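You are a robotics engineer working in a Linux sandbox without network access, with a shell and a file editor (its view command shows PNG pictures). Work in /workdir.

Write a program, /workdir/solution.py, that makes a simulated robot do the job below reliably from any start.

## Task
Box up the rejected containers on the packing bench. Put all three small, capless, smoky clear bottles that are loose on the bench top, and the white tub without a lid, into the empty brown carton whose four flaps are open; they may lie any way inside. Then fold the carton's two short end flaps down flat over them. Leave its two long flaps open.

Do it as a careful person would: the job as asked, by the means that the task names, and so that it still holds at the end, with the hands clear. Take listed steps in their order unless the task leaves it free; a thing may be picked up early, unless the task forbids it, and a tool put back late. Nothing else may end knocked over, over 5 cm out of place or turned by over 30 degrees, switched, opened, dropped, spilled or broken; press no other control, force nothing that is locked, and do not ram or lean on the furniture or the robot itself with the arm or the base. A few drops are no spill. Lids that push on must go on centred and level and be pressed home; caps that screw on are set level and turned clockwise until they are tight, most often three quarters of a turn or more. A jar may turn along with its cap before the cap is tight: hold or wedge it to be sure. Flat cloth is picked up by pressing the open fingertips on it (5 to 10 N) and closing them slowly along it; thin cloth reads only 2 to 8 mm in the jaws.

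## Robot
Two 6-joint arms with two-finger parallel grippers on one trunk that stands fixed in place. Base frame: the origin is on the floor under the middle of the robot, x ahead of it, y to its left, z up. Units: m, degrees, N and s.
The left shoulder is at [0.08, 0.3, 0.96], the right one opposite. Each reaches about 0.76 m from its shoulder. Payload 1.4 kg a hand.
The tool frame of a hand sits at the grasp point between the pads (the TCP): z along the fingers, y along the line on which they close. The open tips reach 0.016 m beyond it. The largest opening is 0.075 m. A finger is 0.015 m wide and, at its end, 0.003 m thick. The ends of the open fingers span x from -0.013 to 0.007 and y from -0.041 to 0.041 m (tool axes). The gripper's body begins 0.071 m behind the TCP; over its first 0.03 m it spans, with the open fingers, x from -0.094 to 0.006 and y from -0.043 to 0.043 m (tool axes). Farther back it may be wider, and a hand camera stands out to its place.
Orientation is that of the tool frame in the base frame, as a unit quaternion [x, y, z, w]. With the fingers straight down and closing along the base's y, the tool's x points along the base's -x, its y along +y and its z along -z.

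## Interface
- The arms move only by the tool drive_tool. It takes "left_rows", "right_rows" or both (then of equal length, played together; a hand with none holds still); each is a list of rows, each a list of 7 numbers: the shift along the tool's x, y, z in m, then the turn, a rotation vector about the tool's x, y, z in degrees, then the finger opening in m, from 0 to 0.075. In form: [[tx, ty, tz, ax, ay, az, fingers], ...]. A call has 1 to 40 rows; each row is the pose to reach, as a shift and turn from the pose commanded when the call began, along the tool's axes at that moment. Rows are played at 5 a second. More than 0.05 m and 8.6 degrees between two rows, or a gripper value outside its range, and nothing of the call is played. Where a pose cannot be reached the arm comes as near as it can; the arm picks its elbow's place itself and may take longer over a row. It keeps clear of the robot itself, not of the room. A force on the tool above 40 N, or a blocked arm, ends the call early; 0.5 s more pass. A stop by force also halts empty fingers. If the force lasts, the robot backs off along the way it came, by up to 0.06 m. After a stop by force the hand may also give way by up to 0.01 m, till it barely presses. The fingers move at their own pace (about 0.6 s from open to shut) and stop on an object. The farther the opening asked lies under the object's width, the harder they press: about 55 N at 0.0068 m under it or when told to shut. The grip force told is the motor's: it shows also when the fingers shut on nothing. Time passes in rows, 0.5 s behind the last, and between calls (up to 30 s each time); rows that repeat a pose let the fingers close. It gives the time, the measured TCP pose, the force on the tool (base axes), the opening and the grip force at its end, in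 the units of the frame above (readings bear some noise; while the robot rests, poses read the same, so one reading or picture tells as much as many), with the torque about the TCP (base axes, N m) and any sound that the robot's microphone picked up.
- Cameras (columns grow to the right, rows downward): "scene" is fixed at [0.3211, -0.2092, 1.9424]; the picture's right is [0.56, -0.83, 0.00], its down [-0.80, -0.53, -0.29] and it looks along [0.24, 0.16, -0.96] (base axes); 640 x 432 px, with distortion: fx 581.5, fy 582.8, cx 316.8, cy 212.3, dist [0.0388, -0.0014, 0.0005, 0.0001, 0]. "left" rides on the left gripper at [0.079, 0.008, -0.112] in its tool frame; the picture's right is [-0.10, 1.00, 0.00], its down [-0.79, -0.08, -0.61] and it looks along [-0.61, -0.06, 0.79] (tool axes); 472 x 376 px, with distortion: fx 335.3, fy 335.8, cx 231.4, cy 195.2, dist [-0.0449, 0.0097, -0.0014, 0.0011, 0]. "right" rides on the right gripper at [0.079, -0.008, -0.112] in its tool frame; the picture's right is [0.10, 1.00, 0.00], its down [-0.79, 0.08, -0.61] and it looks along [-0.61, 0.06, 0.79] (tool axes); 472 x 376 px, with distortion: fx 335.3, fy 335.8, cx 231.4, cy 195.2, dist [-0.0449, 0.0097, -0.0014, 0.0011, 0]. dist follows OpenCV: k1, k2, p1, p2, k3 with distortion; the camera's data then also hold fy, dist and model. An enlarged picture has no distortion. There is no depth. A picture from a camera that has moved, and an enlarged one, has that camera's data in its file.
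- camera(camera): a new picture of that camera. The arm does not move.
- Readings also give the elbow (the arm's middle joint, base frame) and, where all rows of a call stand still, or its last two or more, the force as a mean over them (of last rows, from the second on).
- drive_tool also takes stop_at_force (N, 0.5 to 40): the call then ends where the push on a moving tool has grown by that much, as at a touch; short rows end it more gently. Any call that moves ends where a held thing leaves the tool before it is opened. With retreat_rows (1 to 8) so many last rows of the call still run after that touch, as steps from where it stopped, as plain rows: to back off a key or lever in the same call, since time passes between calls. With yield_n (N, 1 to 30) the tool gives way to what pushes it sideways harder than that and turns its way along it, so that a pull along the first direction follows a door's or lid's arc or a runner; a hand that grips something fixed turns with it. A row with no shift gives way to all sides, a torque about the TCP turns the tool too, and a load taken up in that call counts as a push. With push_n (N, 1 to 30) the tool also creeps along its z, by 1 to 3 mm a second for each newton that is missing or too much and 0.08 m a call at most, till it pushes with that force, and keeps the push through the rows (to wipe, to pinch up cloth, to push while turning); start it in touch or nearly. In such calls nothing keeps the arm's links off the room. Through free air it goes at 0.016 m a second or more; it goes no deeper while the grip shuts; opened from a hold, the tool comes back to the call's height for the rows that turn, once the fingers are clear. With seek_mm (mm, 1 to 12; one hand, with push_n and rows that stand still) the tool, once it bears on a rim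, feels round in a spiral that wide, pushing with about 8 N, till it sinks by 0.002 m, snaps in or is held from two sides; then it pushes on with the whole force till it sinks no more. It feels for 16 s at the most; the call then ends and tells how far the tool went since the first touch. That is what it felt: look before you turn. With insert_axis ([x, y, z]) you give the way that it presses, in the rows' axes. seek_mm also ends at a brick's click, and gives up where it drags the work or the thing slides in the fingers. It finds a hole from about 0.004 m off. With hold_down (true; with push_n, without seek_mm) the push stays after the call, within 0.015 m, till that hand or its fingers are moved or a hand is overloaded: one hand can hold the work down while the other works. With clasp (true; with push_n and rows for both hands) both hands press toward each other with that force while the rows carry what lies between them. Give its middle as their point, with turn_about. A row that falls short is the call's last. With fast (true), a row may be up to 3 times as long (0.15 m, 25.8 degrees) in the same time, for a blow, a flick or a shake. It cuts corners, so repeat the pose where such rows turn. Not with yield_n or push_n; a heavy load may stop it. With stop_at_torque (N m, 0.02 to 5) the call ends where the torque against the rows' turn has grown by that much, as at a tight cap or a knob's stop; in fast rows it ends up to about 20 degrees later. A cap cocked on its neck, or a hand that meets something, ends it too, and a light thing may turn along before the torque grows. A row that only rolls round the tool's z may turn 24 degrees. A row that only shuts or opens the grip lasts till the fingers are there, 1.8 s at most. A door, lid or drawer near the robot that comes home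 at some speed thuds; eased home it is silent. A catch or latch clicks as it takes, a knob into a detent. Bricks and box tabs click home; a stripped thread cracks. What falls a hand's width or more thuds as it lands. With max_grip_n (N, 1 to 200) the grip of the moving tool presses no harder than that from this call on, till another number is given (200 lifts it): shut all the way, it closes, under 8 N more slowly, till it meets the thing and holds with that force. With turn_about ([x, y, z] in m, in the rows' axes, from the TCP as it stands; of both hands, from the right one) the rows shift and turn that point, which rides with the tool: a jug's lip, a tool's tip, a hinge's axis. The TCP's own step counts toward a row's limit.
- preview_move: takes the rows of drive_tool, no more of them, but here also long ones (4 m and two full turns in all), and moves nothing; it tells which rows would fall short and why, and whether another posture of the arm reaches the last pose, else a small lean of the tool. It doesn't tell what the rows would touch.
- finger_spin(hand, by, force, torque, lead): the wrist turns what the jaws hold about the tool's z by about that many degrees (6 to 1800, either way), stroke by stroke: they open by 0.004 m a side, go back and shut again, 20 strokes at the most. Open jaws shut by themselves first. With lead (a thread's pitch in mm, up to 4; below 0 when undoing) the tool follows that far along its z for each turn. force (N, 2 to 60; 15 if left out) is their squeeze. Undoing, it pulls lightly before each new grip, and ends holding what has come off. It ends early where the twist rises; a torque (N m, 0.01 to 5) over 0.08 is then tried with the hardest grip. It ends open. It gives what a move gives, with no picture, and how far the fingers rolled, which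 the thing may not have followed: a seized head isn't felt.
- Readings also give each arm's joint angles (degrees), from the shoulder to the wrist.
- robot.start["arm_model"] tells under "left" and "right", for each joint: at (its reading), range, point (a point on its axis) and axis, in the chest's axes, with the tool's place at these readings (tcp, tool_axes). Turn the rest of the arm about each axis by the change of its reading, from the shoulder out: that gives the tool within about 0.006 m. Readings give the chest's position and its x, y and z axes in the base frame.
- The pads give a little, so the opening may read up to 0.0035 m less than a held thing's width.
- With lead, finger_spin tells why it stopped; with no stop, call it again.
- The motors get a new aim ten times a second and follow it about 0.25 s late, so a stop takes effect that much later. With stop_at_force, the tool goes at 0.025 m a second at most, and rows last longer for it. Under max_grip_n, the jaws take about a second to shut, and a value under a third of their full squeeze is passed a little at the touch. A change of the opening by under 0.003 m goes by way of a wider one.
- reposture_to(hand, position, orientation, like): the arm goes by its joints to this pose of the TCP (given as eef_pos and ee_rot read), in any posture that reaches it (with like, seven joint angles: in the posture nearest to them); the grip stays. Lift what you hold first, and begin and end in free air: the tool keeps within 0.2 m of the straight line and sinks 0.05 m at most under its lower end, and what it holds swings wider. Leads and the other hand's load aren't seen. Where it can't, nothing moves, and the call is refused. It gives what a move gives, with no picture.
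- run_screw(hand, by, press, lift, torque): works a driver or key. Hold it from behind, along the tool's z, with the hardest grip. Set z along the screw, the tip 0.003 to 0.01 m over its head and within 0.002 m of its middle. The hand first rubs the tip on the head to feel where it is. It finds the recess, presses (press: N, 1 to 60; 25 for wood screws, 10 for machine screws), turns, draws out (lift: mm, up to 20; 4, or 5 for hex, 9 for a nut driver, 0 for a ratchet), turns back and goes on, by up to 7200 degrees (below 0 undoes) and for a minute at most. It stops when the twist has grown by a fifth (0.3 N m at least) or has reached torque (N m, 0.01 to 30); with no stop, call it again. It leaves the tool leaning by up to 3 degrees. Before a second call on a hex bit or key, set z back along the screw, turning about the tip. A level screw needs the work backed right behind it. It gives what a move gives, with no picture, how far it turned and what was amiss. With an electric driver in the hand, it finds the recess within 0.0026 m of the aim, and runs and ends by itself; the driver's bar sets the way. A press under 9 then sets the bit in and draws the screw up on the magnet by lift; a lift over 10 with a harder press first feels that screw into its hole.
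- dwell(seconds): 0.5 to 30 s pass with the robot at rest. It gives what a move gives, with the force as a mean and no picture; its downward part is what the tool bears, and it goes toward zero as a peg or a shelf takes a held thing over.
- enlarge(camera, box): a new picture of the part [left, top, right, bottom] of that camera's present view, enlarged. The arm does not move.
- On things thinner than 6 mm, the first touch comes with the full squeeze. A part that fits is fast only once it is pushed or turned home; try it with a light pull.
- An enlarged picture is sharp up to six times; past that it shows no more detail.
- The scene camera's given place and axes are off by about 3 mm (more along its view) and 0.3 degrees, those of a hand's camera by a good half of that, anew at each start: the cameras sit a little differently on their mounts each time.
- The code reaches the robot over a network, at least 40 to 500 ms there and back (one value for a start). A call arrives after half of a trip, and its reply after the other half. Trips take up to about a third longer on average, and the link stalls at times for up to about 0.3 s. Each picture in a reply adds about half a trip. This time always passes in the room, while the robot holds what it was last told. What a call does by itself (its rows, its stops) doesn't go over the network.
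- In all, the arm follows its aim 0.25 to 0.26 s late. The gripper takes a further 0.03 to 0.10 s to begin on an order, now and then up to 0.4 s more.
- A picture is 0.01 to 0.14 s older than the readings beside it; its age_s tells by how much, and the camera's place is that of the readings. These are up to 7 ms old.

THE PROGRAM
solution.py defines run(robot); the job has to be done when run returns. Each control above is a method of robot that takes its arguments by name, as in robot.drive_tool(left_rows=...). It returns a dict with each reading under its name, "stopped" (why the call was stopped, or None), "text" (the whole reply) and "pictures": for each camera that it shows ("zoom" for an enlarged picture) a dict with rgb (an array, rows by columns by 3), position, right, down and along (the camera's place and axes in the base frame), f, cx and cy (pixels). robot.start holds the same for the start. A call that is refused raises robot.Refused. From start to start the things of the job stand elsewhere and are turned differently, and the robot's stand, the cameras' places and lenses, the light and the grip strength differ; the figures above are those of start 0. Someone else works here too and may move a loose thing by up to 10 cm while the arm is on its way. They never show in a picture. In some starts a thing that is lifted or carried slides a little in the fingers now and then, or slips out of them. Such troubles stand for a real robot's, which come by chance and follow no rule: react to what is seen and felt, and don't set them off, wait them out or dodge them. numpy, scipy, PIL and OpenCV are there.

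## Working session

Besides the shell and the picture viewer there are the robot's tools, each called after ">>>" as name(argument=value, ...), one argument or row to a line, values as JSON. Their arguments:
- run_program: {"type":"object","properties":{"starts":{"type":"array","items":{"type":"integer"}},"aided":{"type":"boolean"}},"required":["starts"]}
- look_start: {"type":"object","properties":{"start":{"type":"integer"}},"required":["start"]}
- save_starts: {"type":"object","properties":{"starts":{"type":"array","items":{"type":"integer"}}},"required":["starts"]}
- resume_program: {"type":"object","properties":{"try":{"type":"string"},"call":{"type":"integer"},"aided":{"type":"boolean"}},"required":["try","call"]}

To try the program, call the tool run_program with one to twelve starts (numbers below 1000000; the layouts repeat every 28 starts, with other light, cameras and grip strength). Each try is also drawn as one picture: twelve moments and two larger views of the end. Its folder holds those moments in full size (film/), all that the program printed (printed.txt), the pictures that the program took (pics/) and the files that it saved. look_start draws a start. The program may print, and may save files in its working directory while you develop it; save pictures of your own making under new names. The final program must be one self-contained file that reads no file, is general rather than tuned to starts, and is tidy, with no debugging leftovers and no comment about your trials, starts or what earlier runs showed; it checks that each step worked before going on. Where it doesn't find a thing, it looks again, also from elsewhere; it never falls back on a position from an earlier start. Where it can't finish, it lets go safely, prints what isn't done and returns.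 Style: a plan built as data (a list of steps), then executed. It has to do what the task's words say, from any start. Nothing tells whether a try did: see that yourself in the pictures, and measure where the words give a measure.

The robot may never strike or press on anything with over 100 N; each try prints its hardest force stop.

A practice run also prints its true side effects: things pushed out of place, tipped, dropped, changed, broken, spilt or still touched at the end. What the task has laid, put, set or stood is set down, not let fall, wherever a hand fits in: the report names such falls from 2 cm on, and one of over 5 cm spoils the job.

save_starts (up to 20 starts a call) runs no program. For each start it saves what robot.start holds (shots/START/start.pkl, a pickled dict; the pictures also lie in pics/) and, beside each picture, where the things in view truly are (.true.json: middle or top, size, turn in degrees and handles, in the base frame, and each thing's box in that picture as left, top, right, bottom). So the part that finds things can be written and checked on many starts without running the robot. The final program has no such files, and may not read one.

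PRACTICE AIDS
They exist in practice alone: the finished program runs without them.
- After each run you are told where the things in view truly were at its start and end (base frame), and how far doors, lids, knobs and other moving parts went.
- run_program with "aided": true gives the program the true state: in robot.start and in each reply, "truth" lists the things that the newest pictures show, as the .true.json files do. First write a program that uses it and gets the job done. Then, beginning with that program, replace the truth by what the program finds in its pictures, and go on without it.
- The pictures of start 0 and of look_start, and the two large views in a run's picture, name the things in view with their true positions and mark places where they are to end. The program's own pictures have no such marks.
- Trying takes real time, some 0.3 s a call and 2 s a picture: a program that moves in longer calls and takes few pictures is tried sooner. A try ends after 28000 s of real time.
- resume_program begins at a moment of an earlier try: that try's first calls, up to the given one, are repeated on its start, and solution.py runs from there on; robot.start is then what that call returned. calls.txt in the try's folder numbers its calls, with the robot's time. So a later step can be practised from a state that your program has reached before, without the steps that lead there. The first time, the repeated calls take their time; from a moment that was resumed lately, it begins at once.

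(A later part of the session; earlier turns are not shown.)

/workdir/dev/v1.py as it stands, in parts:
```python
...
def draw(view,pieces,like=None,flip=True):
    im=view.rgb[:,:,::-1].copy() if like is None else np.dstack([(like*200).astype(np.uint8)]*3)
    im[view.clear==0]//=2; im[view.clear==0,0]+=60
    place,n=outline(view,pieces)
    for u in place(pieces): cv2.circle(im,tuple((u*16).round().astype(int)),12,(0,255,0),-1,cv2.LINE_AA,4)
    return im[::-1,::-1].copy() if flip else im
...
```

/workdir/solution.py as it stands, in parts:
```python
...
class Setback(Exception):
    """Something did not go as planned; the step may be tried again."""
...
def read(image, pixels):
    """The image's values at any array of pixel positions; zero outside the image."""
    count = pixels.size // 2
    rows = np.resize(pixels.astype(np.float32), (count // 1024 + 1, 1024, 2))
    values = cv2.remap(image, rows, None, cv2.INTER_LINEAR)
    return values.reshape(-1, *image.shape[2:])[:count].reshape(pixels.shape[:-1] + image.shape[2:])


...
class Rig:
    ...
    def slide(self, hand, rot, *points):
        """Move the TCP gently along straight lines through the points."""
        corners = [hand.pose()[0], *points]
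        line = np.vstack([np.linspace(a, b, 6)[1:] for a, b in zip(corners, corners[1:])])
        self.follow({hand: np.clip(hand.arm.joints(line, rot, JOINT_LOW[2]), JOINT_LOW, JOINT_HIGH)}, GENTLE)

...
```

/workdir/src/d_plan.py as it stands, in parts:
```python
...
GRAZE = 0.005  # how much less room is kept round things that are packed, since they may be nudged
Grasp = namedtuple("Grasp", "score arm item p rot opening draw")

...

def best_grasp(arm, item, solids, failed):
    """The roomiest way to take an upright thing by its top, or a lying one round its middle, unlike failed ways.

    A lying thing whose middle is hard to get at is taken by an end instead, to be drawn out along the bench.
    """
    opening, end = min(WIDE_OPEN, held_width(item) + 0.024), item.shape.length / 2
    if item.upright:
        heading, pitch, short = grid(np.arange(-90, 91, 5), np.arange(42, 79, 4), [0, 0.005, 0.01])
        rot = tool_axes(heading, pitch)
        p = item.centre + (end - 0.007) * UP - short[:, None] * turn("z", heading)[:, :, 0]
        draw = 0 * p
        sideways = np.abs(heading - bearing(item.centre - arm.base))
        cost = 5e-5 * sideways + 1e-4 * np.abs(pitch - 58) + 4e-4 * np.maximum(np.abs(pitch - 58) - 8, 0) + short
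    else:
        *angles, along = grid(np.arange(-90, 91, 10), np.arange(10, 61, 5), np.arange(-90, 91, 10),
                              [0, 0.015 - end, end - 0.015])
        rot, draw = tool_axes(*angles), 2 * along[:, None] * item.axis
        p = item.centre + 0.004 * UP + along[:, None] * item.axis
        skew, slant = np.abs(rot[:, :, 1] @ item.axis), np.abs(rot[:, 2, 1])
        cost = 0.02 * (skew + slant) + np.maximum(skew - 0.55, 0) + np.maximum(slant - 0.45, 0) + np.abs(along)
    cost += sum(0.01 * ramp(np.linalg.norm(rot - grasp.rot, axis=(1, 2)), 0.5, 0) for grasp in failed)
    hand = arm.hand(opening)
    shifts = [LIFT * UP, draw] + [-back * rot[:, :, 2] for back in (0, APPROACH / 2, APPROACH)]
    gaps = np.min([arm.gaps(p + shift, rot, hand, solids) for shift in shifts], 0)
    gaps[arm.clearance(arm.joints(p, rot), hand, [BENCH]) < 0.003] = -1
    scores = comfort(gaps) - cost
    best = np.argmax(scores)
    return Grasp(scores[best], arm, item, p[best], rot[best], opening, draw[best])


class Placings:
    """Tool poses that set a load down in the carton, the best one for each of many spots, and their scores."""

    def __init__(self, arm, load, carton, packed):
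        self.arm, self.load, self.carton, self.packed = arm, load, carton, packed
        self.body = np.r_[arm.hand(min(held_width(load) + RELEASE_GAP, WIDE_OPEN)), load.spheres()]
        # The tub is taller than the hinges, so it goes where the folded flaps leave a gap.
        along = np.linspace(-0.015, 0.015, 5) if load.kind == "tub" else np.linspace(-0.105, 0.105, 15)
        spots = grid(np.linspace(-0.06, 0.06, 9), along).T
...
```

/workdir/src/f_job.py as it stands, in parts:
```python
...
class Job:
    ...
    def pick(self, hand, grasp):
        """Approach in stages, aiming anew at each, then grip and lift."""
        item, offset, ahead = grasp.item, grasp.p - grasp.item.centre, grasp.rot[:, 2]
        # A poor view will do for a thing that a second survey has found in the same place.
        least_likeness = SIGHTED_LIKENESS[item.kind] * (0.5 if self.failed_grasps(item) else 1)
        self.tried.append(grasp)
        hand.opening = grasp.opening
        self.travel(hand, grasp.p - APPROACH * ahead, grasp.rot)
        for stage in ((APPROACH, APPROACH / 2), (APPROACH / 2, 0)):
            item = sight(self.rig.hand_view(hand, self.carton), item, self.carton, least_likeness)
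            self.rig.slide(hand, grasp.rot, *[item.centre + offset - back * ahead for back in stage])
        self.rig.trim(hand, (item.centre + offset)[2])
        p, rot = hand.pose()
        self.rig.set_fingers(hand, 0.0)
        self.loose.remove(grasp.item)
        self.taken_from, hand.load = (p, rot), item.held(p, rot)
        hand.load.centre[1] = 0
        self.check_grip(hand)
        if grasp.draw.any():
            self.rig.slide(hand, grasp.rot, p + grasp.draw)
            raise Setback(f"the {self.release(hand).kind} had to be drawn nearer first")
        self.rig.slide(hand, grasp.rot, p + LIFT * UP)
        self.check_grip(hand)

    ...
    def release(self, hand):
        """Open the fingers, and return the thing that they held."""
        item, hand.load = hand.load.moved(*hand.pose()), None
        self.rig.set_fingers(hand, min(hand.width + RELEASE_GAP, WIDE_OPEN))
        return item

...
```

```bash
cd /workdir && python3 - <<'E'
import re
new=open('src/d_plan.py').read(); old=open('src_v2/d_plan.py').read()
def block(s): return s[s.index('def best_grasp'):s.index('class Placings')]
new=new.replace(block(new),block(old)).replace('score arm item p rot opening draw','score arm item p rot opening')
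open('src/d_plan.py','w').write(new)
p='src/f_job.py'; s=open(p).read()
s=s.replace("""        if grasp.draw.any():
            self.rig.slide(hand, grasp.rot, p + grasp.draw)
            raise Setback(f"the {self.release(hand).kind} had to be drawn nearer first")
""","")
open(p,'w').write(s)
E
sh dev/build.sh; diff dev/solution_v2.py solution.py; cp solution.py dev/solution_v3.py; rm -rf src_v3; cp -r src src_v3; md5sum solution.py
```

```text
1274
612c612
< APPROACH, LIFT, GOOD_GAP, RELEASE_GAP = 0.07, 0.03, 0.022, 0.018
---
> APPROACH, LIFT, GOOD_GAP, RELEASE_GAP, CARRY_X = 0.07, 0.03, 0.022, 0.018, 0.64
622c622,633
< def relax(arm, path, hand, solids):
---
> def carrying_cost(load, p, rot):
>     """A load is best carried upright and over the middle of the bench, where it can be picked up again if it slips.
> 
>     Returns the cost of the tool poses, and its slopes as a force on the TCP and a torque about it.
>     """
>     lever, axis = rot @ load.centre, rot @ load.axis
>     stray, lean = (p + lever - CARRY_X) * [1, 0, 0], axis * [1, 1, 0] * load.upright
>     force, pull = 0.06 * stray, 0.002 * lean
>     return (force * stray + pull * lean).sum() / 2, force, np.cross(lever, force) + np.cross(axis, pull)
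> 
> 
> def relax(arm, path, hand, solids, load):
640c651
<         origins, axes = arm.chain(q[1:-1])[2:]
---
>         p, rot, origins, axes = arm.chain(q[1:-1])
642a654,657
>         if load is not None:
>             extra, force, twist = carrying_cost(load, p, rot)
>             total += extra
>             torque += twist[:, None] + np.cross(p[:, None] - origins, force[:, None])
653c668
< def plan_path(arm, start, goal, hand, solids):
---
> def plan_path(arm, start, goal, hand, solids, load):
666c681
<         path = resample(relax(arm, resample(np.vstack([start, over, goal]), 50), hand, solids), 200)
---
>         path = resample(relax(arm, resample(np.vstack([start, over, goal]), 50), hand, solids, load), 200)
998c1013
<         return plan_path(hand.arm, hand.q, q, hand.body(), self.obstacles() + [BENCH, EQUIPMENT])
---
>         return plan_path(hand.arm, hand.q, q, hand.body(), self.obstacles() + [BENCH, EQUIPMENT], hand.load)
f28c16ea4e23e5cdf83f76c6a4ae9267  solution.py
```

>>> run_program(
  starts=[336,337,338,339,340,341,342,343,344,345],
)

```text
start 336: the program ran to its end; ended at 302 s after 123 calls; force stops 0; side effects: none; picture: runs/044_start336/film.png
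truly, at the start (base frame, m): retained sample bottle middle [0.713, -0.3, 0.862], turned 84.0 degrees; bench carton middle [0.591, -0.083, 0.871], turned -86.0 degrees; retained sample bottle middle [0.62, 0.137, 0.862], turned 33.0 degrees; cracked bottle middle [0.528, -0.4, 0.862], turned 168.0 degrees; small tub middle [0.61, 0.448, 0.869], turned 75.0 degrees; bench carton first short flap middle [0.601, -0.244, 0.968], turned to 100.0 degrees (shut 0.0, open 115.0); bench carton second short flap middle [0.581, 0.081, 0.968], turned to 103.0 degrees (shut 0.0, open 115.0); bench carton second long flap middle [0.472, -0.091, 0.972], turned to 109.0 degrees (shut 0.0, open 115.0); tool drawer middle [0.624, -0.4, 0.695], slid to 0.0 (shut 0.0, open 0.36)
truly, at the end (base frame, m): retained sample bottle middle [0.564, -0.043, 0.868], turned 131.0 degrees; bench carton middle [0.591, -0.083, 0.871], turned -86.0 degrees; retained sample bottle middle [0.574, -0.098, 0.868], turned 39.0 degrees; cracked bottle middle [0.577, 0.01, 0.868], turned -93.0 degrees; small tub middle [0.646, -0.064, 0.875], turned 38.0 degrees; bench carton first short flap middle [0.598, -0.187, 0.92], turned to -0.0 degrees (shut 0.0, open 115.0); bench carton second short flap middle [0.585, 0.021, 0.92], turned to -0.0 degrees (shut 0.0, open 115.0); bench carton second long flap middle [0.472, -0.091, 0.972], turned to 109.1 degrees (shut 0.0, open 115.0)
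truly, parts that move: bench carton first short flap turns from 0 (shut) to 115 (open) degrees: 100 at the start, -0 to 100 on the way, -0 at the end; bench carton second short flap turns from 0 (shut) to 115 (open) degrees: 103 at the start, -0 to 103 on the way, -0 at the end; bench carton second long flap turns from 0 (shut) to 115 (open) degrees: 109 at the start, 109 to 109.1 on the way, 109.1 at the end; tool drawer slides from 0 (shut) to 360 (open) mm: 0 at the start, 0 to 0 on the way, 0 at the end; bench carton first long flap turns from 0 (shut) to 115 (open) degrees: 106 at the start, 106 to 106.1 on the way, 106.1 at the end; scale tare button slides from 0 (shut) to 5 (open) mm: -0 at the start, -0 to -0 on the way, -0 at the end; packed carton second short flap turns from 0 (shut) to 115 (open) degrees: -0 at the start, -0 to -0 on the way, -0 at the end; packed carton first long flap turns from 0 (shut) to 115 (open) degrees: 3.7 at the start, 3.7 to 3.7 on the way, 3.7 at the end
pack container 2 of 4: the bottle is no longer where it was
The containers are in the carton and its short flaps are down.

start 337: the program ran to its end; ended at 304 s after 120 calls; force stops 0; side effects: none; picture: runs/044_start337/film.png
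truly, at the start (base frame, m): retained sample bottle middle [0.673, -0.311, 0.862], turned -89.0 degrees; bench carton middle [0.558, 0.034, 0.871], turned 90.0 degrees; retained sample bottle middle [0.595, 0.298, 0.862], turned -33.0 degrees; cracked bottle middle [0.705, -0.43, 0.862], turned 113.0 degrees; small tub middle [0.671, 0.391, 0.869], turned 38.0 degrees; bench carton first short flap middle [0.557, 0.196, 0.968], turned to 100.0 degrees (shut 0.0, open 115.0); bench carton second short flap middle [0.559, -0.13, 0.968], turned to 103.0 degrees (shut 0.0, open 115.0); bench carton first long flap middle [0.441, 0.033, 0.973], turned to 106.0 degrees (shut 0.0, open 115.0); tool drawer middle [0.624, -0.45, 0.695], slid to 0.0 (shut 0.0, open 0.36); bench carton second long flap middle [0.678, 0.035, 0.972], turned to 109.0 degrees (shut 0.0, open 115.0); packed carton first long flap middle [0.817, 0.418, 0.928], turned to 3.7 degrees (shut 0.0, open 115.0)
truly, at the end (base frame, m): retained sample bottle middle [0.604, 0.074, 0.868], turned -40.0 degrees; bench carton middle [0.559, 0.034, 0.871], turned 90.0 degrees; retained sample bottle middle [0.604, -0.054, 0.868], turned -85.0 degrees; cracked bottle middle [0.551, 0.105, 0.868], turned -142.0 degrees; small tub middle [0.552, 0.035, 0.875], turned -32.0 degrees; bench carton first short flap middle [0.558, 0.138, 0.92], turned to -0.0 degrees (shut 0.0, open 115.0); bench carton second short flap middle [0.559, -0.07, 0.92], turned to -0.0 degrees (shut 0.0, open 115.0); bench carton first long flap middle [0.441, 0.033, 0.973], turned to 106.2 degrees (shut 0.0, open 115.0)
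truly, parts that move: bench carton first short flap turns from 0 (shut) to 115 (open) degrees: 100 at the start, -0 to 100 on the way, -0 at the end; bench carton second short flap turns from 0 (shut) to 115 (open) degrees: 103 at the start, -0 to 103 on the way, -0 at the end; bench carton first long flap turns from 0 (shut) to 115 (open) degrees: 106 at the start, 106 to 106.2 on the way, 106.2 at the end; tool drawer slides from 0 (shut) to 360 (open) mm: 0 at the start, 0 to 0 on the way, 0 at the end; bench carton second long flap turns from 0 (shut) to 115 (open) degrees: 109 at the start, 109 to 109.2 on the way, 109.2 at the end; packed carton first long flap turns from 0 (shut) to 115 (open) degrees: 3.7 at the start, 3.7 to 3.7 on the way, 3.7 at the end; packed carton second short flap turns from 0 (shut) to 115 (open) degrees: -0 at the start, -0 to -0 on the way, -0 at the end; packed carton first short flap turns from 0 (shut) to 115 (open) degrees: -0 at the start, -0 to -0 on the way, -0 at the end
The containers are in the carton and its short flaps are down.

start 338: the program ran to its end; ended at 275 s after 113 calls; force stops 0; side effects: none; picture: runs/044_start338/film.png
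truly, at the start (base frame, m): retained sample bottle middle [0.599, -0.298, 0.862], turned 156.0 degrees; bench carton middle [0.6, -0.05, 0.871], turned -90.0 degrees; retained sample bottle middle [0.696, 0.215, 0.862], turned -84.0 degrees; cracked bottle middle [0.511, -0.376, 0.862], turned 103.0 degrees; small tub middle [0.628, 0.306, 0.869], turned -78.0 degrees; bench carton first short flap middle [0.6, -0.212, 0.968], turned to 100.0 degrees (shut 0.0, open 115.0); bench carton second short flap middle [0.6, 0.114, 0.968], turned to 103.0 degrees (shut 0.0, open 115.0); bench carton second long flap middle [0.48, -0.05, 0.972], turned to 109.0 degrees (shut 0.0, open 115.0); tool drawer middle [0.624, -0.45, 0.695], slid to 0.0 (shut 0.0, open 0.36); bench carton first long flap middle [0.717, -0.05, 0.973], turned to 106.0 degrees (shut 0.0, open 115.0); packed carton first long flap middle [0.817, 0.418, 0.928], turned to 3.7 degrees (shut 0.0, open 115.0)
truly, at the end (base frame, m): retained sample bottle middle [0.583, -0.031, 0.868], turned -137.0 degrees; bench carton middle [0.6, -0.05, 0.871], turned -90.0 degrees; retained sample bottle middle [0.597, -0.093, 0.868], turned -164.0 degrees; cracked bottle middle [0.648, 0.008, 0.868], turned 157.0 degrees; small tub middle [0.641, -0.064, 0.875], turned -114.0 degrees; bench carton first short flap middle [0.6, -0.154, 0.92], turned to -0.0 degrees (shut 0.0, open 115.0); bench carton second short flap middle [0.6, 0.054, 0.92], turned to -0.0 degrees (shut 0.0, open 115.0); bench carton second long flap middle [0.48, -0.05, 0.972], turned to 109.2 degrees (shut 0.0, open 115.0)
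truly, parts that move: bench carton first short flap turns from 0 (shut) to 115 (open) degrees: 100 at the start, -0 to 100 on the way, -0 at the end; bench carton second short flap turns from 0 (shut) to 115 (open) degrees: 103 at the start, -0 to 103 on the way, -0 at the end; bench carton second long flap turns from 0 (shut) to 115 (open) degrees: 109 at the start, 109 to 109.2 on the way, 109.2 at the end; tool drawer slides from 0 (shut) to 360 (open) mm: 0 at the start, 0 to 0 on the way, 0 at the end; bench carton first long flap turns from 0 (shut) to 115 (open) degrees: 106 at the start, 106 to 106.1 on the way, 106.1 at the end; packed carton first long flap turns from 0 (shut) to 115 (open) degrees: 3.7 at the start, 3.7 to 3.7 on the way, 3.7 at the end; scale tare button slides from 0 (shut) to 5 (open) mm: -0 at the start, -0 to -0 on the way, -0 at the end; packed carton second short flap turns from 0 (shut) to 115 (open) degrees: -0 at the start, -0 to -0 on the way, -0 at the end
The containers are in the carton and its short flaps are down.

start 339: the program ran to its end; ended at 298 s after 117 calls; force stops 0; side effects: none; picture: runs/044_start339/film.png
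truly, at the start (base frame, m): retained sample bottle middle [0.57, -0.156, 0.862], turned -70.0 degrees; bench carton middle [0.573, 0.082, 0.871], turned -90.0 degrees; retained sample bottle middle [0.52, 0.394, 0.862], turned 11.0 degrees; cracked bottle middle [0.507, -0.414, 0.862], turned 165.0 degrees; small tub middle [0.662, 0.384, 0.869], turned -108.0 degrees; bench carton first short flap middle [0.574, -0.08, 0.968], turned to 100.0 degrees (shut 0.0, open 115.0); bench carton second short flap middle [0.572, 0.246, 0.968], turned to 103.0 degrees (shut 0.0, open 115.0); bench carton second long flap middle [0.453, 0.081, 0.972], turned to 109.0 degrees (shut 0.0, open 115.0); tool drawer middle [0.624, -0.35, 0.695], slid to 0.0 (shut 0.0, open 0.36)
truly, at the end (base frame, m): retained sample bottle middle [0.627, 0.017, 0.868], turned -72.0 degrees; bench carton middle [0.573, 0.082, 0.871], turned -90.0 degrees; retained sample bottle middle [0.563, 0.023, 0.868], turned -80.0 degrees; cracked bottle middle [0.556, 0.103, 0.868], turned -110.0 degrees; small tub middle [0.618, 0.101, 0.875], turned -152.0 degrees; bench carton first short flap middle [0.574, -0.022, 0.92], turned to -0.0 degrees (shut 0.0, open 115.0); bench carton second short flap middle [0.573, 0.186, 0.92], turned to -0.0 degrees (shut 0.0, open 115.0); bench carton second long flap middle [0.453, 0.081, 0.972], turned to 109.1 degrees (shut 0.0, open 115.0)
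truly, parts that move: bench carton first short flap turns from 0 (shut) to 115 (open) degrees: 100 at the start, -0 to 100 on the way, -0 at the end; bench carton second short flap turns from 0 (shut) to 115 (open) degrees: 103 at the start, -0 to 103 on the way, -0 at the end; bench carton second long flap turns from 0 (shut) to 115 (open) degrees: 109 at the start, 109 to 109.1 on the way, 109.1 at the end; tool drawer slides from 0 (shut) to 360 (open) mm: 0 at the start, 0 to 0 on the way, 0 at the end; bench carton first long flap turns from 0 (shut) to 115 (open) degrees: 106 at the start, 106 to 106.1 on the way, 106.1 at the end; packed carton first long flap turns from 0 (shut) to 115 (open) degrees: 3.7 at the start, 3.7 to 3.7 on the way, 3.7 at the end; packed carton second short flap turns from 0 (shut) to 115 (open) degrees: -0 at the start, -0 to -0 on the way, -0 at the end; scale tare button slides from 0 (shut) to 5 (open) mm: -0 at the start, -0 to -0 on the way, -0 at the end
The containers are in the carton and its short flaps are down.

start 340: the program ran to its end; ended at 275 s after 119 calls; force stops 0; side effects: none; picture: runs/044_start340/film.png
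truly, at the start (base frame, m): retained sample bottle middle [0.71, -0.247, 0.862], turned -91.0 degrees; bench carton middle [0.632, -0.008, 0.871], turned -87.0 degrees; retained sample bottle middle [0.634, 0.294, 0.862], turned -96.0 degrees; cracked bottle middle [0.555, -0.377, 0.862], turned 142.0 degrees; small tub middle [0.655, 0.421, 0.869], turned 158.0 degrees; bench carton first short flap middle [0.64, -0.17, 0.968], turned to 100.0 degrees (shut 0.0, open 115.0); bench carton second short flap middle [0.623, 0.156, 0.968], turned to 103.0 degrees (shut 0.0, open 115.0); bench carton second long flap middle [0.512, -0.014, 0.972], turned to 109.0 degrees (shut 0.0, open 115.0); tool drawer middle [0.674, -0.4, 0.695], slid to 0.0 (shut 0.0, open 0.36)
truly, at the end (base frame, m): retained sample bottle middle [0.685, -0.063, 0.868], turned -89.0 degrees; bench carton middle [0.632, -0.008, 0.871], turned -87.0 degrees; retained sample bottle middle [0.633, -0.051, 0.868], turned 178.0 degrees; cracked bottle middle [0.613, 0.03, 0.868], turned -138.0 degrees; small tub middle [0.687, -0.001, 0.875], turned 126.0 degrees; bench carton first short flap middle [0.638, -0.112, 0.92], turned to -0.0 degrees (shut 0.0, open 115.0); bench carton second short flap middle [0.627, 0.096, 0.92], turned to -0.0 degrees (shut 0.0, open 115.0)
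truly, parts that move: bench carton first short flap turns from 0 (shut) to 115 (open) degrees: 100 at the start, -0 to 100 on the way, -0 at the end; bench carton second short flap turns from 0 (shut) to 115 (open) degrees: 103 at the start, -0 to 103 on the way, -0 at the end; bench carton second long flap turns from 0 (shut) to 115 (open) degrees: 109 at the start, 109 to 109.2 on the way, 109.2 at the end; tool drawer slides from 0 (shut) to 360 (open) mm: 0 at the start, 0 to 0 on the way, 0 at the end; bench carton first long flap turns from 0 (shut) to 115 (open) degrees: 106 at the start, 106 to 106.1 on the way, 106.1 at the end; scale tare button slides from 0 (shut) to 5 (open) mm: -0 at the start, -0 to -0 on the way, -0 at the end; packed carton first long flap turns from 0 (shut) to 115 (open) degrees: 3.7 at the start, 3.7 to 3.7 on the way, 3.7 at the end; packed carton second short flap turns from 0 (shut) to 115 (open) degrees: -0 at the start, -0 to -0 on the way, -0 at the end
The containers are in the carton and its short flaps are down.

start 341: the program ran to its end; ended at 312 s after 125 calls; force stops 0; side effects: none; picture: runs/044_start341/film.png
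truly, at the start (base frame, m): retained sample bottle middle [0.699, -0.254, 0.862], turned -3.0 degrees; bench carton middle [0.6, 0.0, 0.871], turned -90.0 degrees; retained sample bottle middle [0.509, 0.331, 0.862], turned -33.0 degrees; cracked bottle middle [0.647, -0.408, 0.862], turned -56.0 degrees; small tub middle [0.696, 0.387, 0.869], turned 178.0 degrees; bench carton first short flap middle [0.6, -0.162, 0.968], turned to 100.0 degrees (shut 0.0, open 115.0); bench carton second short flap middle [0.6, 0.164, 0.968], turned to 103.0 degrees (shut 0.0, open 115.0); tool drawer middle [0.624, -0.4, 0.695], slid to 0.0 (shut 0.0, open 0.36); bench carton second long flap middle [0.48, 0.0, 0.972], turned to 109.0 degrees (shut 0.0, open 115.0); bench carton first long flap middle [0.717, 0.0, 0.973], turned to 106.0 degrees (shut 0.0, open 115.0)
truly, at the end (base frame, m): retained sample bottle middle [0.644, 0.023, 0.868], turned 43.0 degrees; bench carton middle [0.6, 0.0, 0.871], turned -90.0 degrees; retained sample bottle middle [0.616, -0.078, 0.868], turned -103.0 degrees; cracked bottle middle [0.59, 0.089, 0.868], turned 28.0 degrees; small tub middle [0.577, -0.001, 0.875], turned 106.0 degrees; bench carton first short flap middle [0.6, -0.104, 0.92], turned to -0.0 degrees (shut 0.0, open 115.0); bench carton second short flap middle [0.6, 0.104, 0.92], turned to -0.0 degrees (shut 0.0, open 115.0); bench carton second long flap middle [0.48, 0.0, 0.972], turned to 109.2 degrees (shut 0.0, open 115.0)
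truly, parts that move: bench carton first short flap turns from 0 (shut) to 115 (open) degrees: 100 at the start, -0 to 100 on the way, -0 at the end; bench carton second short flap turns from 0 (shut) to 115 (open) degrees: 103 at the start, -0 to 103 on the way, -0 at the end; tool drawer slides from 0 (shut) to 360 (open) mm: 0 at the start, 0 to 0 on the way, 0 at the end; bench carton second long flap turns from 0 (shut) to 115 (open) degrees: 109 at the start, 109 to 109.2 on the way, 109.2 at the end; bench carton first long flap turns from 0 (shut) to 115 (open) degrees: 106 at the start, 106 to 106.1 on the way, 106.1 at the end; scale tare button slides from 0 (shut) to 5 (open) mm: -0 at the start, -0 to -0 on the way, -0 at the end; packed carton first long flap turns from 0 (shut) to 115 (open) degrees: 3.7 at the start, 3.7 to 3.7 on the way, 3.7 at the end; packed carton second short flap turns from 0 (shut) to 115 (open) degrees: -0 at the start, -0 to -0 on the way, -0 at the end
pack container 2 of 4: the bottle is no longer where it was
The containers are in the carton and its short flaps are down.

start 342: the program ran to its end; ended at 283 s after 118 calls; force stops 0; side effects: none; picture: runs/044_start342/film.png
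truly, at the start (base frame, m): retained sample bottle middle [0.666, -0.198, 0.862], turned -24.0 degrees; bench carton middle [0.6, 0.0, 0.871], turned -90.0 degrees; retained sample bottle middle [0.61, 0.268, 0.862], turned 26.0 degrees; cracked bottle middle [0.64, -0.327, 0.862], turned -36.0 degrees; small tub middle [0.522, 0.35, 0.869], turned -163.0 degrees; bench carton first short flap middle [0.6, -0.162, 0.968], turned to 100.0 degrees (shut 0.0, open 115.0); bench carton second short flap middle [0.6, 0.164, 0.968], turned to 103.0 degrees (shut 0.0, open 115.0); tool drawer middle [0.624, -0.4, 0.695], slid to 0.0 (shut 0.0, open 0.36); bench carton second long flap middle [0.48, 0.0, 0.972], turned to 109.0 degrees (shut 0.0, open 115.0); bench carton first long flap middle [0.717, 0.0, 0.973], turned to 106.0 degrees (shut 0.0, open 115.0)
truly, at the end (base frame, m): retained sample bottle middle [0.596, 0.029, 0.868], turned 2.0 degrees; bench carton middle [0.6, 0.0, 0.871], turned -90.0 degrees; retained sample bottle middle [0.607, -0.032, 0.868], turned -44.0 degrees; cracked bottle middle [0.589, 0.079, 0.868], turned 39.0 degrees; small tub middle [0.653, 0.01, 0.875], turned 169.0 degrees; bench carton first short flap middle [0.6, -0.104, 0.92], turned to -0.0 degrees (shut 0.0, open 115.0); bench carton second short flap middle [0.6, 0.104, 0.92], turned to -0.0 degrees (shut 0.0, open 115.0)
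truly, parts that move: bench carton first short flap turns from 0 (shut) to 115 (open) degrees: 100 at the start, -0 to 100 on the way, -0 at the end; bench carton second short flap turns from 0 (shut) to 115 (open) degrees: 103 at the start, -0 to 103 on the way, -0 at the end; tool drawer slides from 0 (shut) to 360 (open) mm: 0 at the start, 0 to 0 on the way, 0 at the end; bench carton second long flap turns from 0 (shut) to 115 (open) degrees: 109 at the start, 109 to 109.2 on the way, 109.2 at the end; bench carton first long flap turns from 0 (shut) to 115 (open) degrees: 106 at the start, 106 to 106.1 on the way, 106.1 at the end; scale tare button slides from 0 (shut) to 5 (open) mm: -0 at the start, -0 to -0 on the way, -0 at the end; packed carton first long flap turns from 0 (shut) to 115 (open) degrees: 3.7 at the start, 3.7 to 3.7 on the way, 3.7 at the end; packed carton second short flap turns from 0 (shut) to 115 (open) degrees: -0 at the start, -0 to -0 on the way, -0 at the end
The containers are in the carton and its short flaps are down.

start 343: the program ran to its end; ended at 312 s after 115 calls; force stops 0; side effects: none; picture: runs/044_start343/film.png
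truly, at the start (base frame, m): retained sample bottle middle [0.606, -0.218, 0.862], turned -85.0 degrees; bench carton middle [0.573, 0.04, 0.871], turned 84.0 degrees; retained sample bottle middle [0.596, 0.392, 0.862], turned 101.0 degrees; cracked bottle middle [0.503, -0.248, 0.862], turned -34.0 degrees; small tub middle [0.673, 0.508, 0.869], turned -66.0 degrees; bench carton first short flap middle [0.59, 0.201, 0.968], turned to 100.0 degrees (shut 0.0, open 115.0); bench carton second short flap middle [0.556, -0.123, 0.968], turned to 103.0 degrees (shut 0.0, open 115.0); bench carton first long flap middle [0.456, 0.052, 0.973], turned to 106.0 degrees (shut 0.0, open 115.0); tool drawer middle [0.624, -0.35, 0.695], slid to 0.0 (shut 0.0, open 0.36); bench carton second long flap middle [0.692, 0.027, 0.972], turned to 109.0 degrees (shut 0.0, open 115.0); scale tare button middle [0.764, 0.078, 0.852], slid to -0.0 (shut 0.0, open 0.005)
truly, at the end (base frame, m): retained sample bottle middle [0.571, 0.121, 0.868], turned -26.0 degrees; bench carton middle [0.573, 0.04, 0.871], turned 84.0 degrees; retained sample bottle middle [0.593, -0.018, 0.868], turned 36.0 degrees; cracked bottle middle [0.624, 0.065, 0.868], turned -7.0 degrees; small tub middle [0.562, 0.041, 0.875], turned -150.0 degrees; bench carton first short flap middle [0.584, 0.144, 0.92], turned to -0.0 degrees (shut 0.0, open 115.0); bench carton second short flap middle [0.562, -0.064, 0.92], turned to -0.0 degrees (shut 0.0, open 115.0); bench carton first long flap middle [0.457, 0.052, 0.973], turned to 106.1 degrees (shut 0.0, open 115.0)
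truly, parts that move: bench carton first short flap turns from 0 (shut) to 115 (open) degrees: 100 at the start, -0 to 100 on the way, -0 at the end; bench carton second short flap turns from 0 (shut) to 115 (open) degrees: 103 at the start, -0 to 103 on the way, -0 at the end; bench carton first long flap turns from 0 (shut) to 115 (open) degrees: 106 at the start, 106 to 106.1 on the way, 106.1 at the end; tool drawer slides from 0 (shut) to 360 (open) mm: 0 at the start, 0 to 0 on the way, 0 at the end; bench carton second long flap turns from 0 (shut) to 115 (open) degrees: 109 at the start, 109 to 109.2 on the way, 109.2 at the end; scale tare button slides from 0 (shut) to 5 (open) mm: -0 at the start, -0 to -0 on the way, -0 at the end; packed carton first long flap turns from 0 (shut) to 115 (open) degrees: 3.7 at the start, 3.7 to 3.7 on the way, 3.7 at the end; packed carton second short flap turns from 0 (shut) to 115 (open) degrees: -0 at the start, -0 to -0 on the way, -0 at the end
The containers are in the carton and its short flaps are down.

start 344: the program ran to its end; ended at 276 s after 117 calls; force stops 0; side effects: none; picture: runs/044_start344/film.png
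truly, at the start (base frame, m): retained sample bottle middle [0.636, -0.251, 0.862], turned -92.0 degrees; bench carton middle [0.575, -0.051, 0.871], turned -94.0 degrees; retained sample bottle middle [0.516, 0.201, 0.862], turned 119.0 degrees; cracked bottle middle [0.681, -0.356, 0.862], turned 149.0 degrees; small tub middle [0.541, 0.421, 0.869], turned -49.0 degrees; bench carton first short flap middle [0.563, -0.212, 0.968], turned to 100.0 degrees (shut 0.0, open 115.0); bench carton second short flap middle [0.587, 0.113, 0.968], turned to 103.0 degrees (shut 0.0, open 115.0); bench carton second long flap middle [0.456, -0.042, 0.972], turned to 109.0 degrees (shut 0.0, open 115.0); tool drawer middle [0.624, -0.4, 0.695], slid to 0.0 (shut 0.0, open 0.36); bench carton first long flap middle [0.692, -0.06, 0.973], turned to 106.0 degrees (shut 0.0, open 115.0)
truly, at the end (base frame, m): retained sample bottle middle [0.568, 0.025, 0.868], turned -90.0 degrees; bench carton middle [0.575, -0.051, 0.871], turned -94.0 degrees; retained sample bottle middle [0.561, -0.12, 0.868], turned 63.0 degrees; cracked bottle middle [0.56, -0.049, 0.868], turned -103.0 degrees; small tub middle [0.615, -0.034, 0.875], turned -102.0 degrees; bench carton first short flap middle [0.568, -0.155, 0.92], turned to -0.0 degrees (shut 0.0, open 115.0); bench carton second short flap middle [0.583, 0.053, 0.92], turned to -0.0 degrees (shut 0.0, open 115.0); bench carton second long flap middle [0.456, -0.042, 0.972], turned to 109.1 degrees (shut 0.0, open 115.0)
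truly, parts that move: bench carton first short flap turns from 0 (shut) to 115 (open) degrees: 100 at the start, -0 to 100 on the way, -0 at the end; bench carton second short flap turns from 0 (shut) to 115 (open) degrees: 103 at the start, -0 to 103 on the way, -0 at the end; bench carton second long flap turns from 0 (shut) to 115 (open) degrees: 109 at the start, 109 to 109.1 on the way, 109.1 at the end; tool drawer slides from 0 (shut) to 360 (open) mm: 0 at the start, 0 to 0 on the way, 0 at the end; bench carton first long flap turns from 0 (shut) to 115 (open) degrees: 106 at the start, 106 to 106.1 on the way, 106.1 at the end; scale tare button slides from 0 (shut) to 5 (open) mm: -0 at the start, -0 to -0 on the way, -0 at the end; packed carton first long flap turns from 0 (shut) to 115 (open) degrees: 3.7 at the start, 3.7 to 3.7 on the way, 3.7 at the end; packed carton second short flap turns from 0 (shut) to 115 (open) degrees: -0 at the start, -0 to -0 on the way, -0 at the end
The containers are in the carton and its short flaps are down.

start 345: the program ran to its end; ended at 286 s after 117 calls; force stops 0; side effects: none; picture: runs/044_start345/film.png
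truly, at the start (base frame, m): retained sample bottle middle [0.517, -0.311, 0.862], turned 94.0 degrees; bench carton middle [0.596, 0.013, 0.871], turned 86.0 degrees; retained sample bottle middle [0.693, 0.241, 0.862], turned 157.0 degrees; cracked bottle middle [0.585, -0.392, 0.862], turned -162.0 degrees; small tub middle [0.625, 0.398, 0.869], turned 177.0 degrees; bench carton first short flap middle [0.606, 0.174, 0.968], turned to 100.0 degrees (shut 0.0, open 115.0); bench carton second short flap middle [0.586, -0.151, 0.968], turned to 103.0 degrees (shut 0.0, open 115.0); bench carton first long flap middle [0.479, 0.02, 0.973], turned to 106.0 degrees (shut 0.0, open 115.0); tool drawer middle [0.624, -0.4, 0.695], slid to 0.0 (shut 0.0, open 0.36); bench carton second long flap middle [0.715, 0.006, 0.972], turned to 109.0 degrees (shut 0.0, open 115.0)
truly, at the end (base frame, m): retained sample bottle middle [0.64, 0.049, 0.868], turned 137.0 degrees; bench carton middle [0.596, 0.013, 0.871], turned 87.0 degrees; retained sample bottle middle [0.617, -0.056, 0.868], turned 136.0 degrees; cracked bottle middle [0.587, 0.086, 0.868], turned -73.0 degrees; small tub middle [0.595, 0.007, 0.875], turned 98.0 degrees; bench carton first short flap middle [0.603, 0.117, 0.92], turned to -0.0 degrees (shut 0.0, open 115.0); bench carton second short flap middle [0.59, -0.091, 0.92], turned to -0.0 degrees (shut 0.0, open 115.0); bench carton first long flap middle [0.479, 0.02, 0.973], turned to 106.1 degrees (shut 0.0, open 115.0)
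truly, parts that move: bench carton first short flap turns from 0 (shut) to 115 (open) degrees: 100 at the start, -0 to 100 on the way, -0 at the end; bench carton second short flap turns from 0 (shut) to 115 (open) degrees: 103 at the start, -0 to 103 on the way, -0 at the end; bench carton first long flap turns from 0 (shut) to 115 (open) degrees: 106 at the start, 106 to 106.1 on the way, 106.1 at the end; tool drawer slides from 0 (shut) to 360 (open) mm: 0 at the start, 0 to 0 on the way, 0 at the end; bench carton second long flap turns from 0 (shut) to 115 (open) degrees: 109 at the start, 109 to 109.2 on the way, 109.2 at the end; packed carton first long flap turns from 0 (shut) to 115 (open) degrees: 3.7 at the start, 3.7 to 3.7 on the way, 3.7 at the end; packed carton second short flap turns from 0 (shut) to 115 (open) degrees: -0 at the start, -0 to -0 on the way, -0 at the end; packed carton second long flap turns from 0 (shut) to 115 (open) degrees: 6.7 at the start, 6.7 to 6.7 on the way, 6.7 at the end
The containers are in the carton and its short flaps are down.
```

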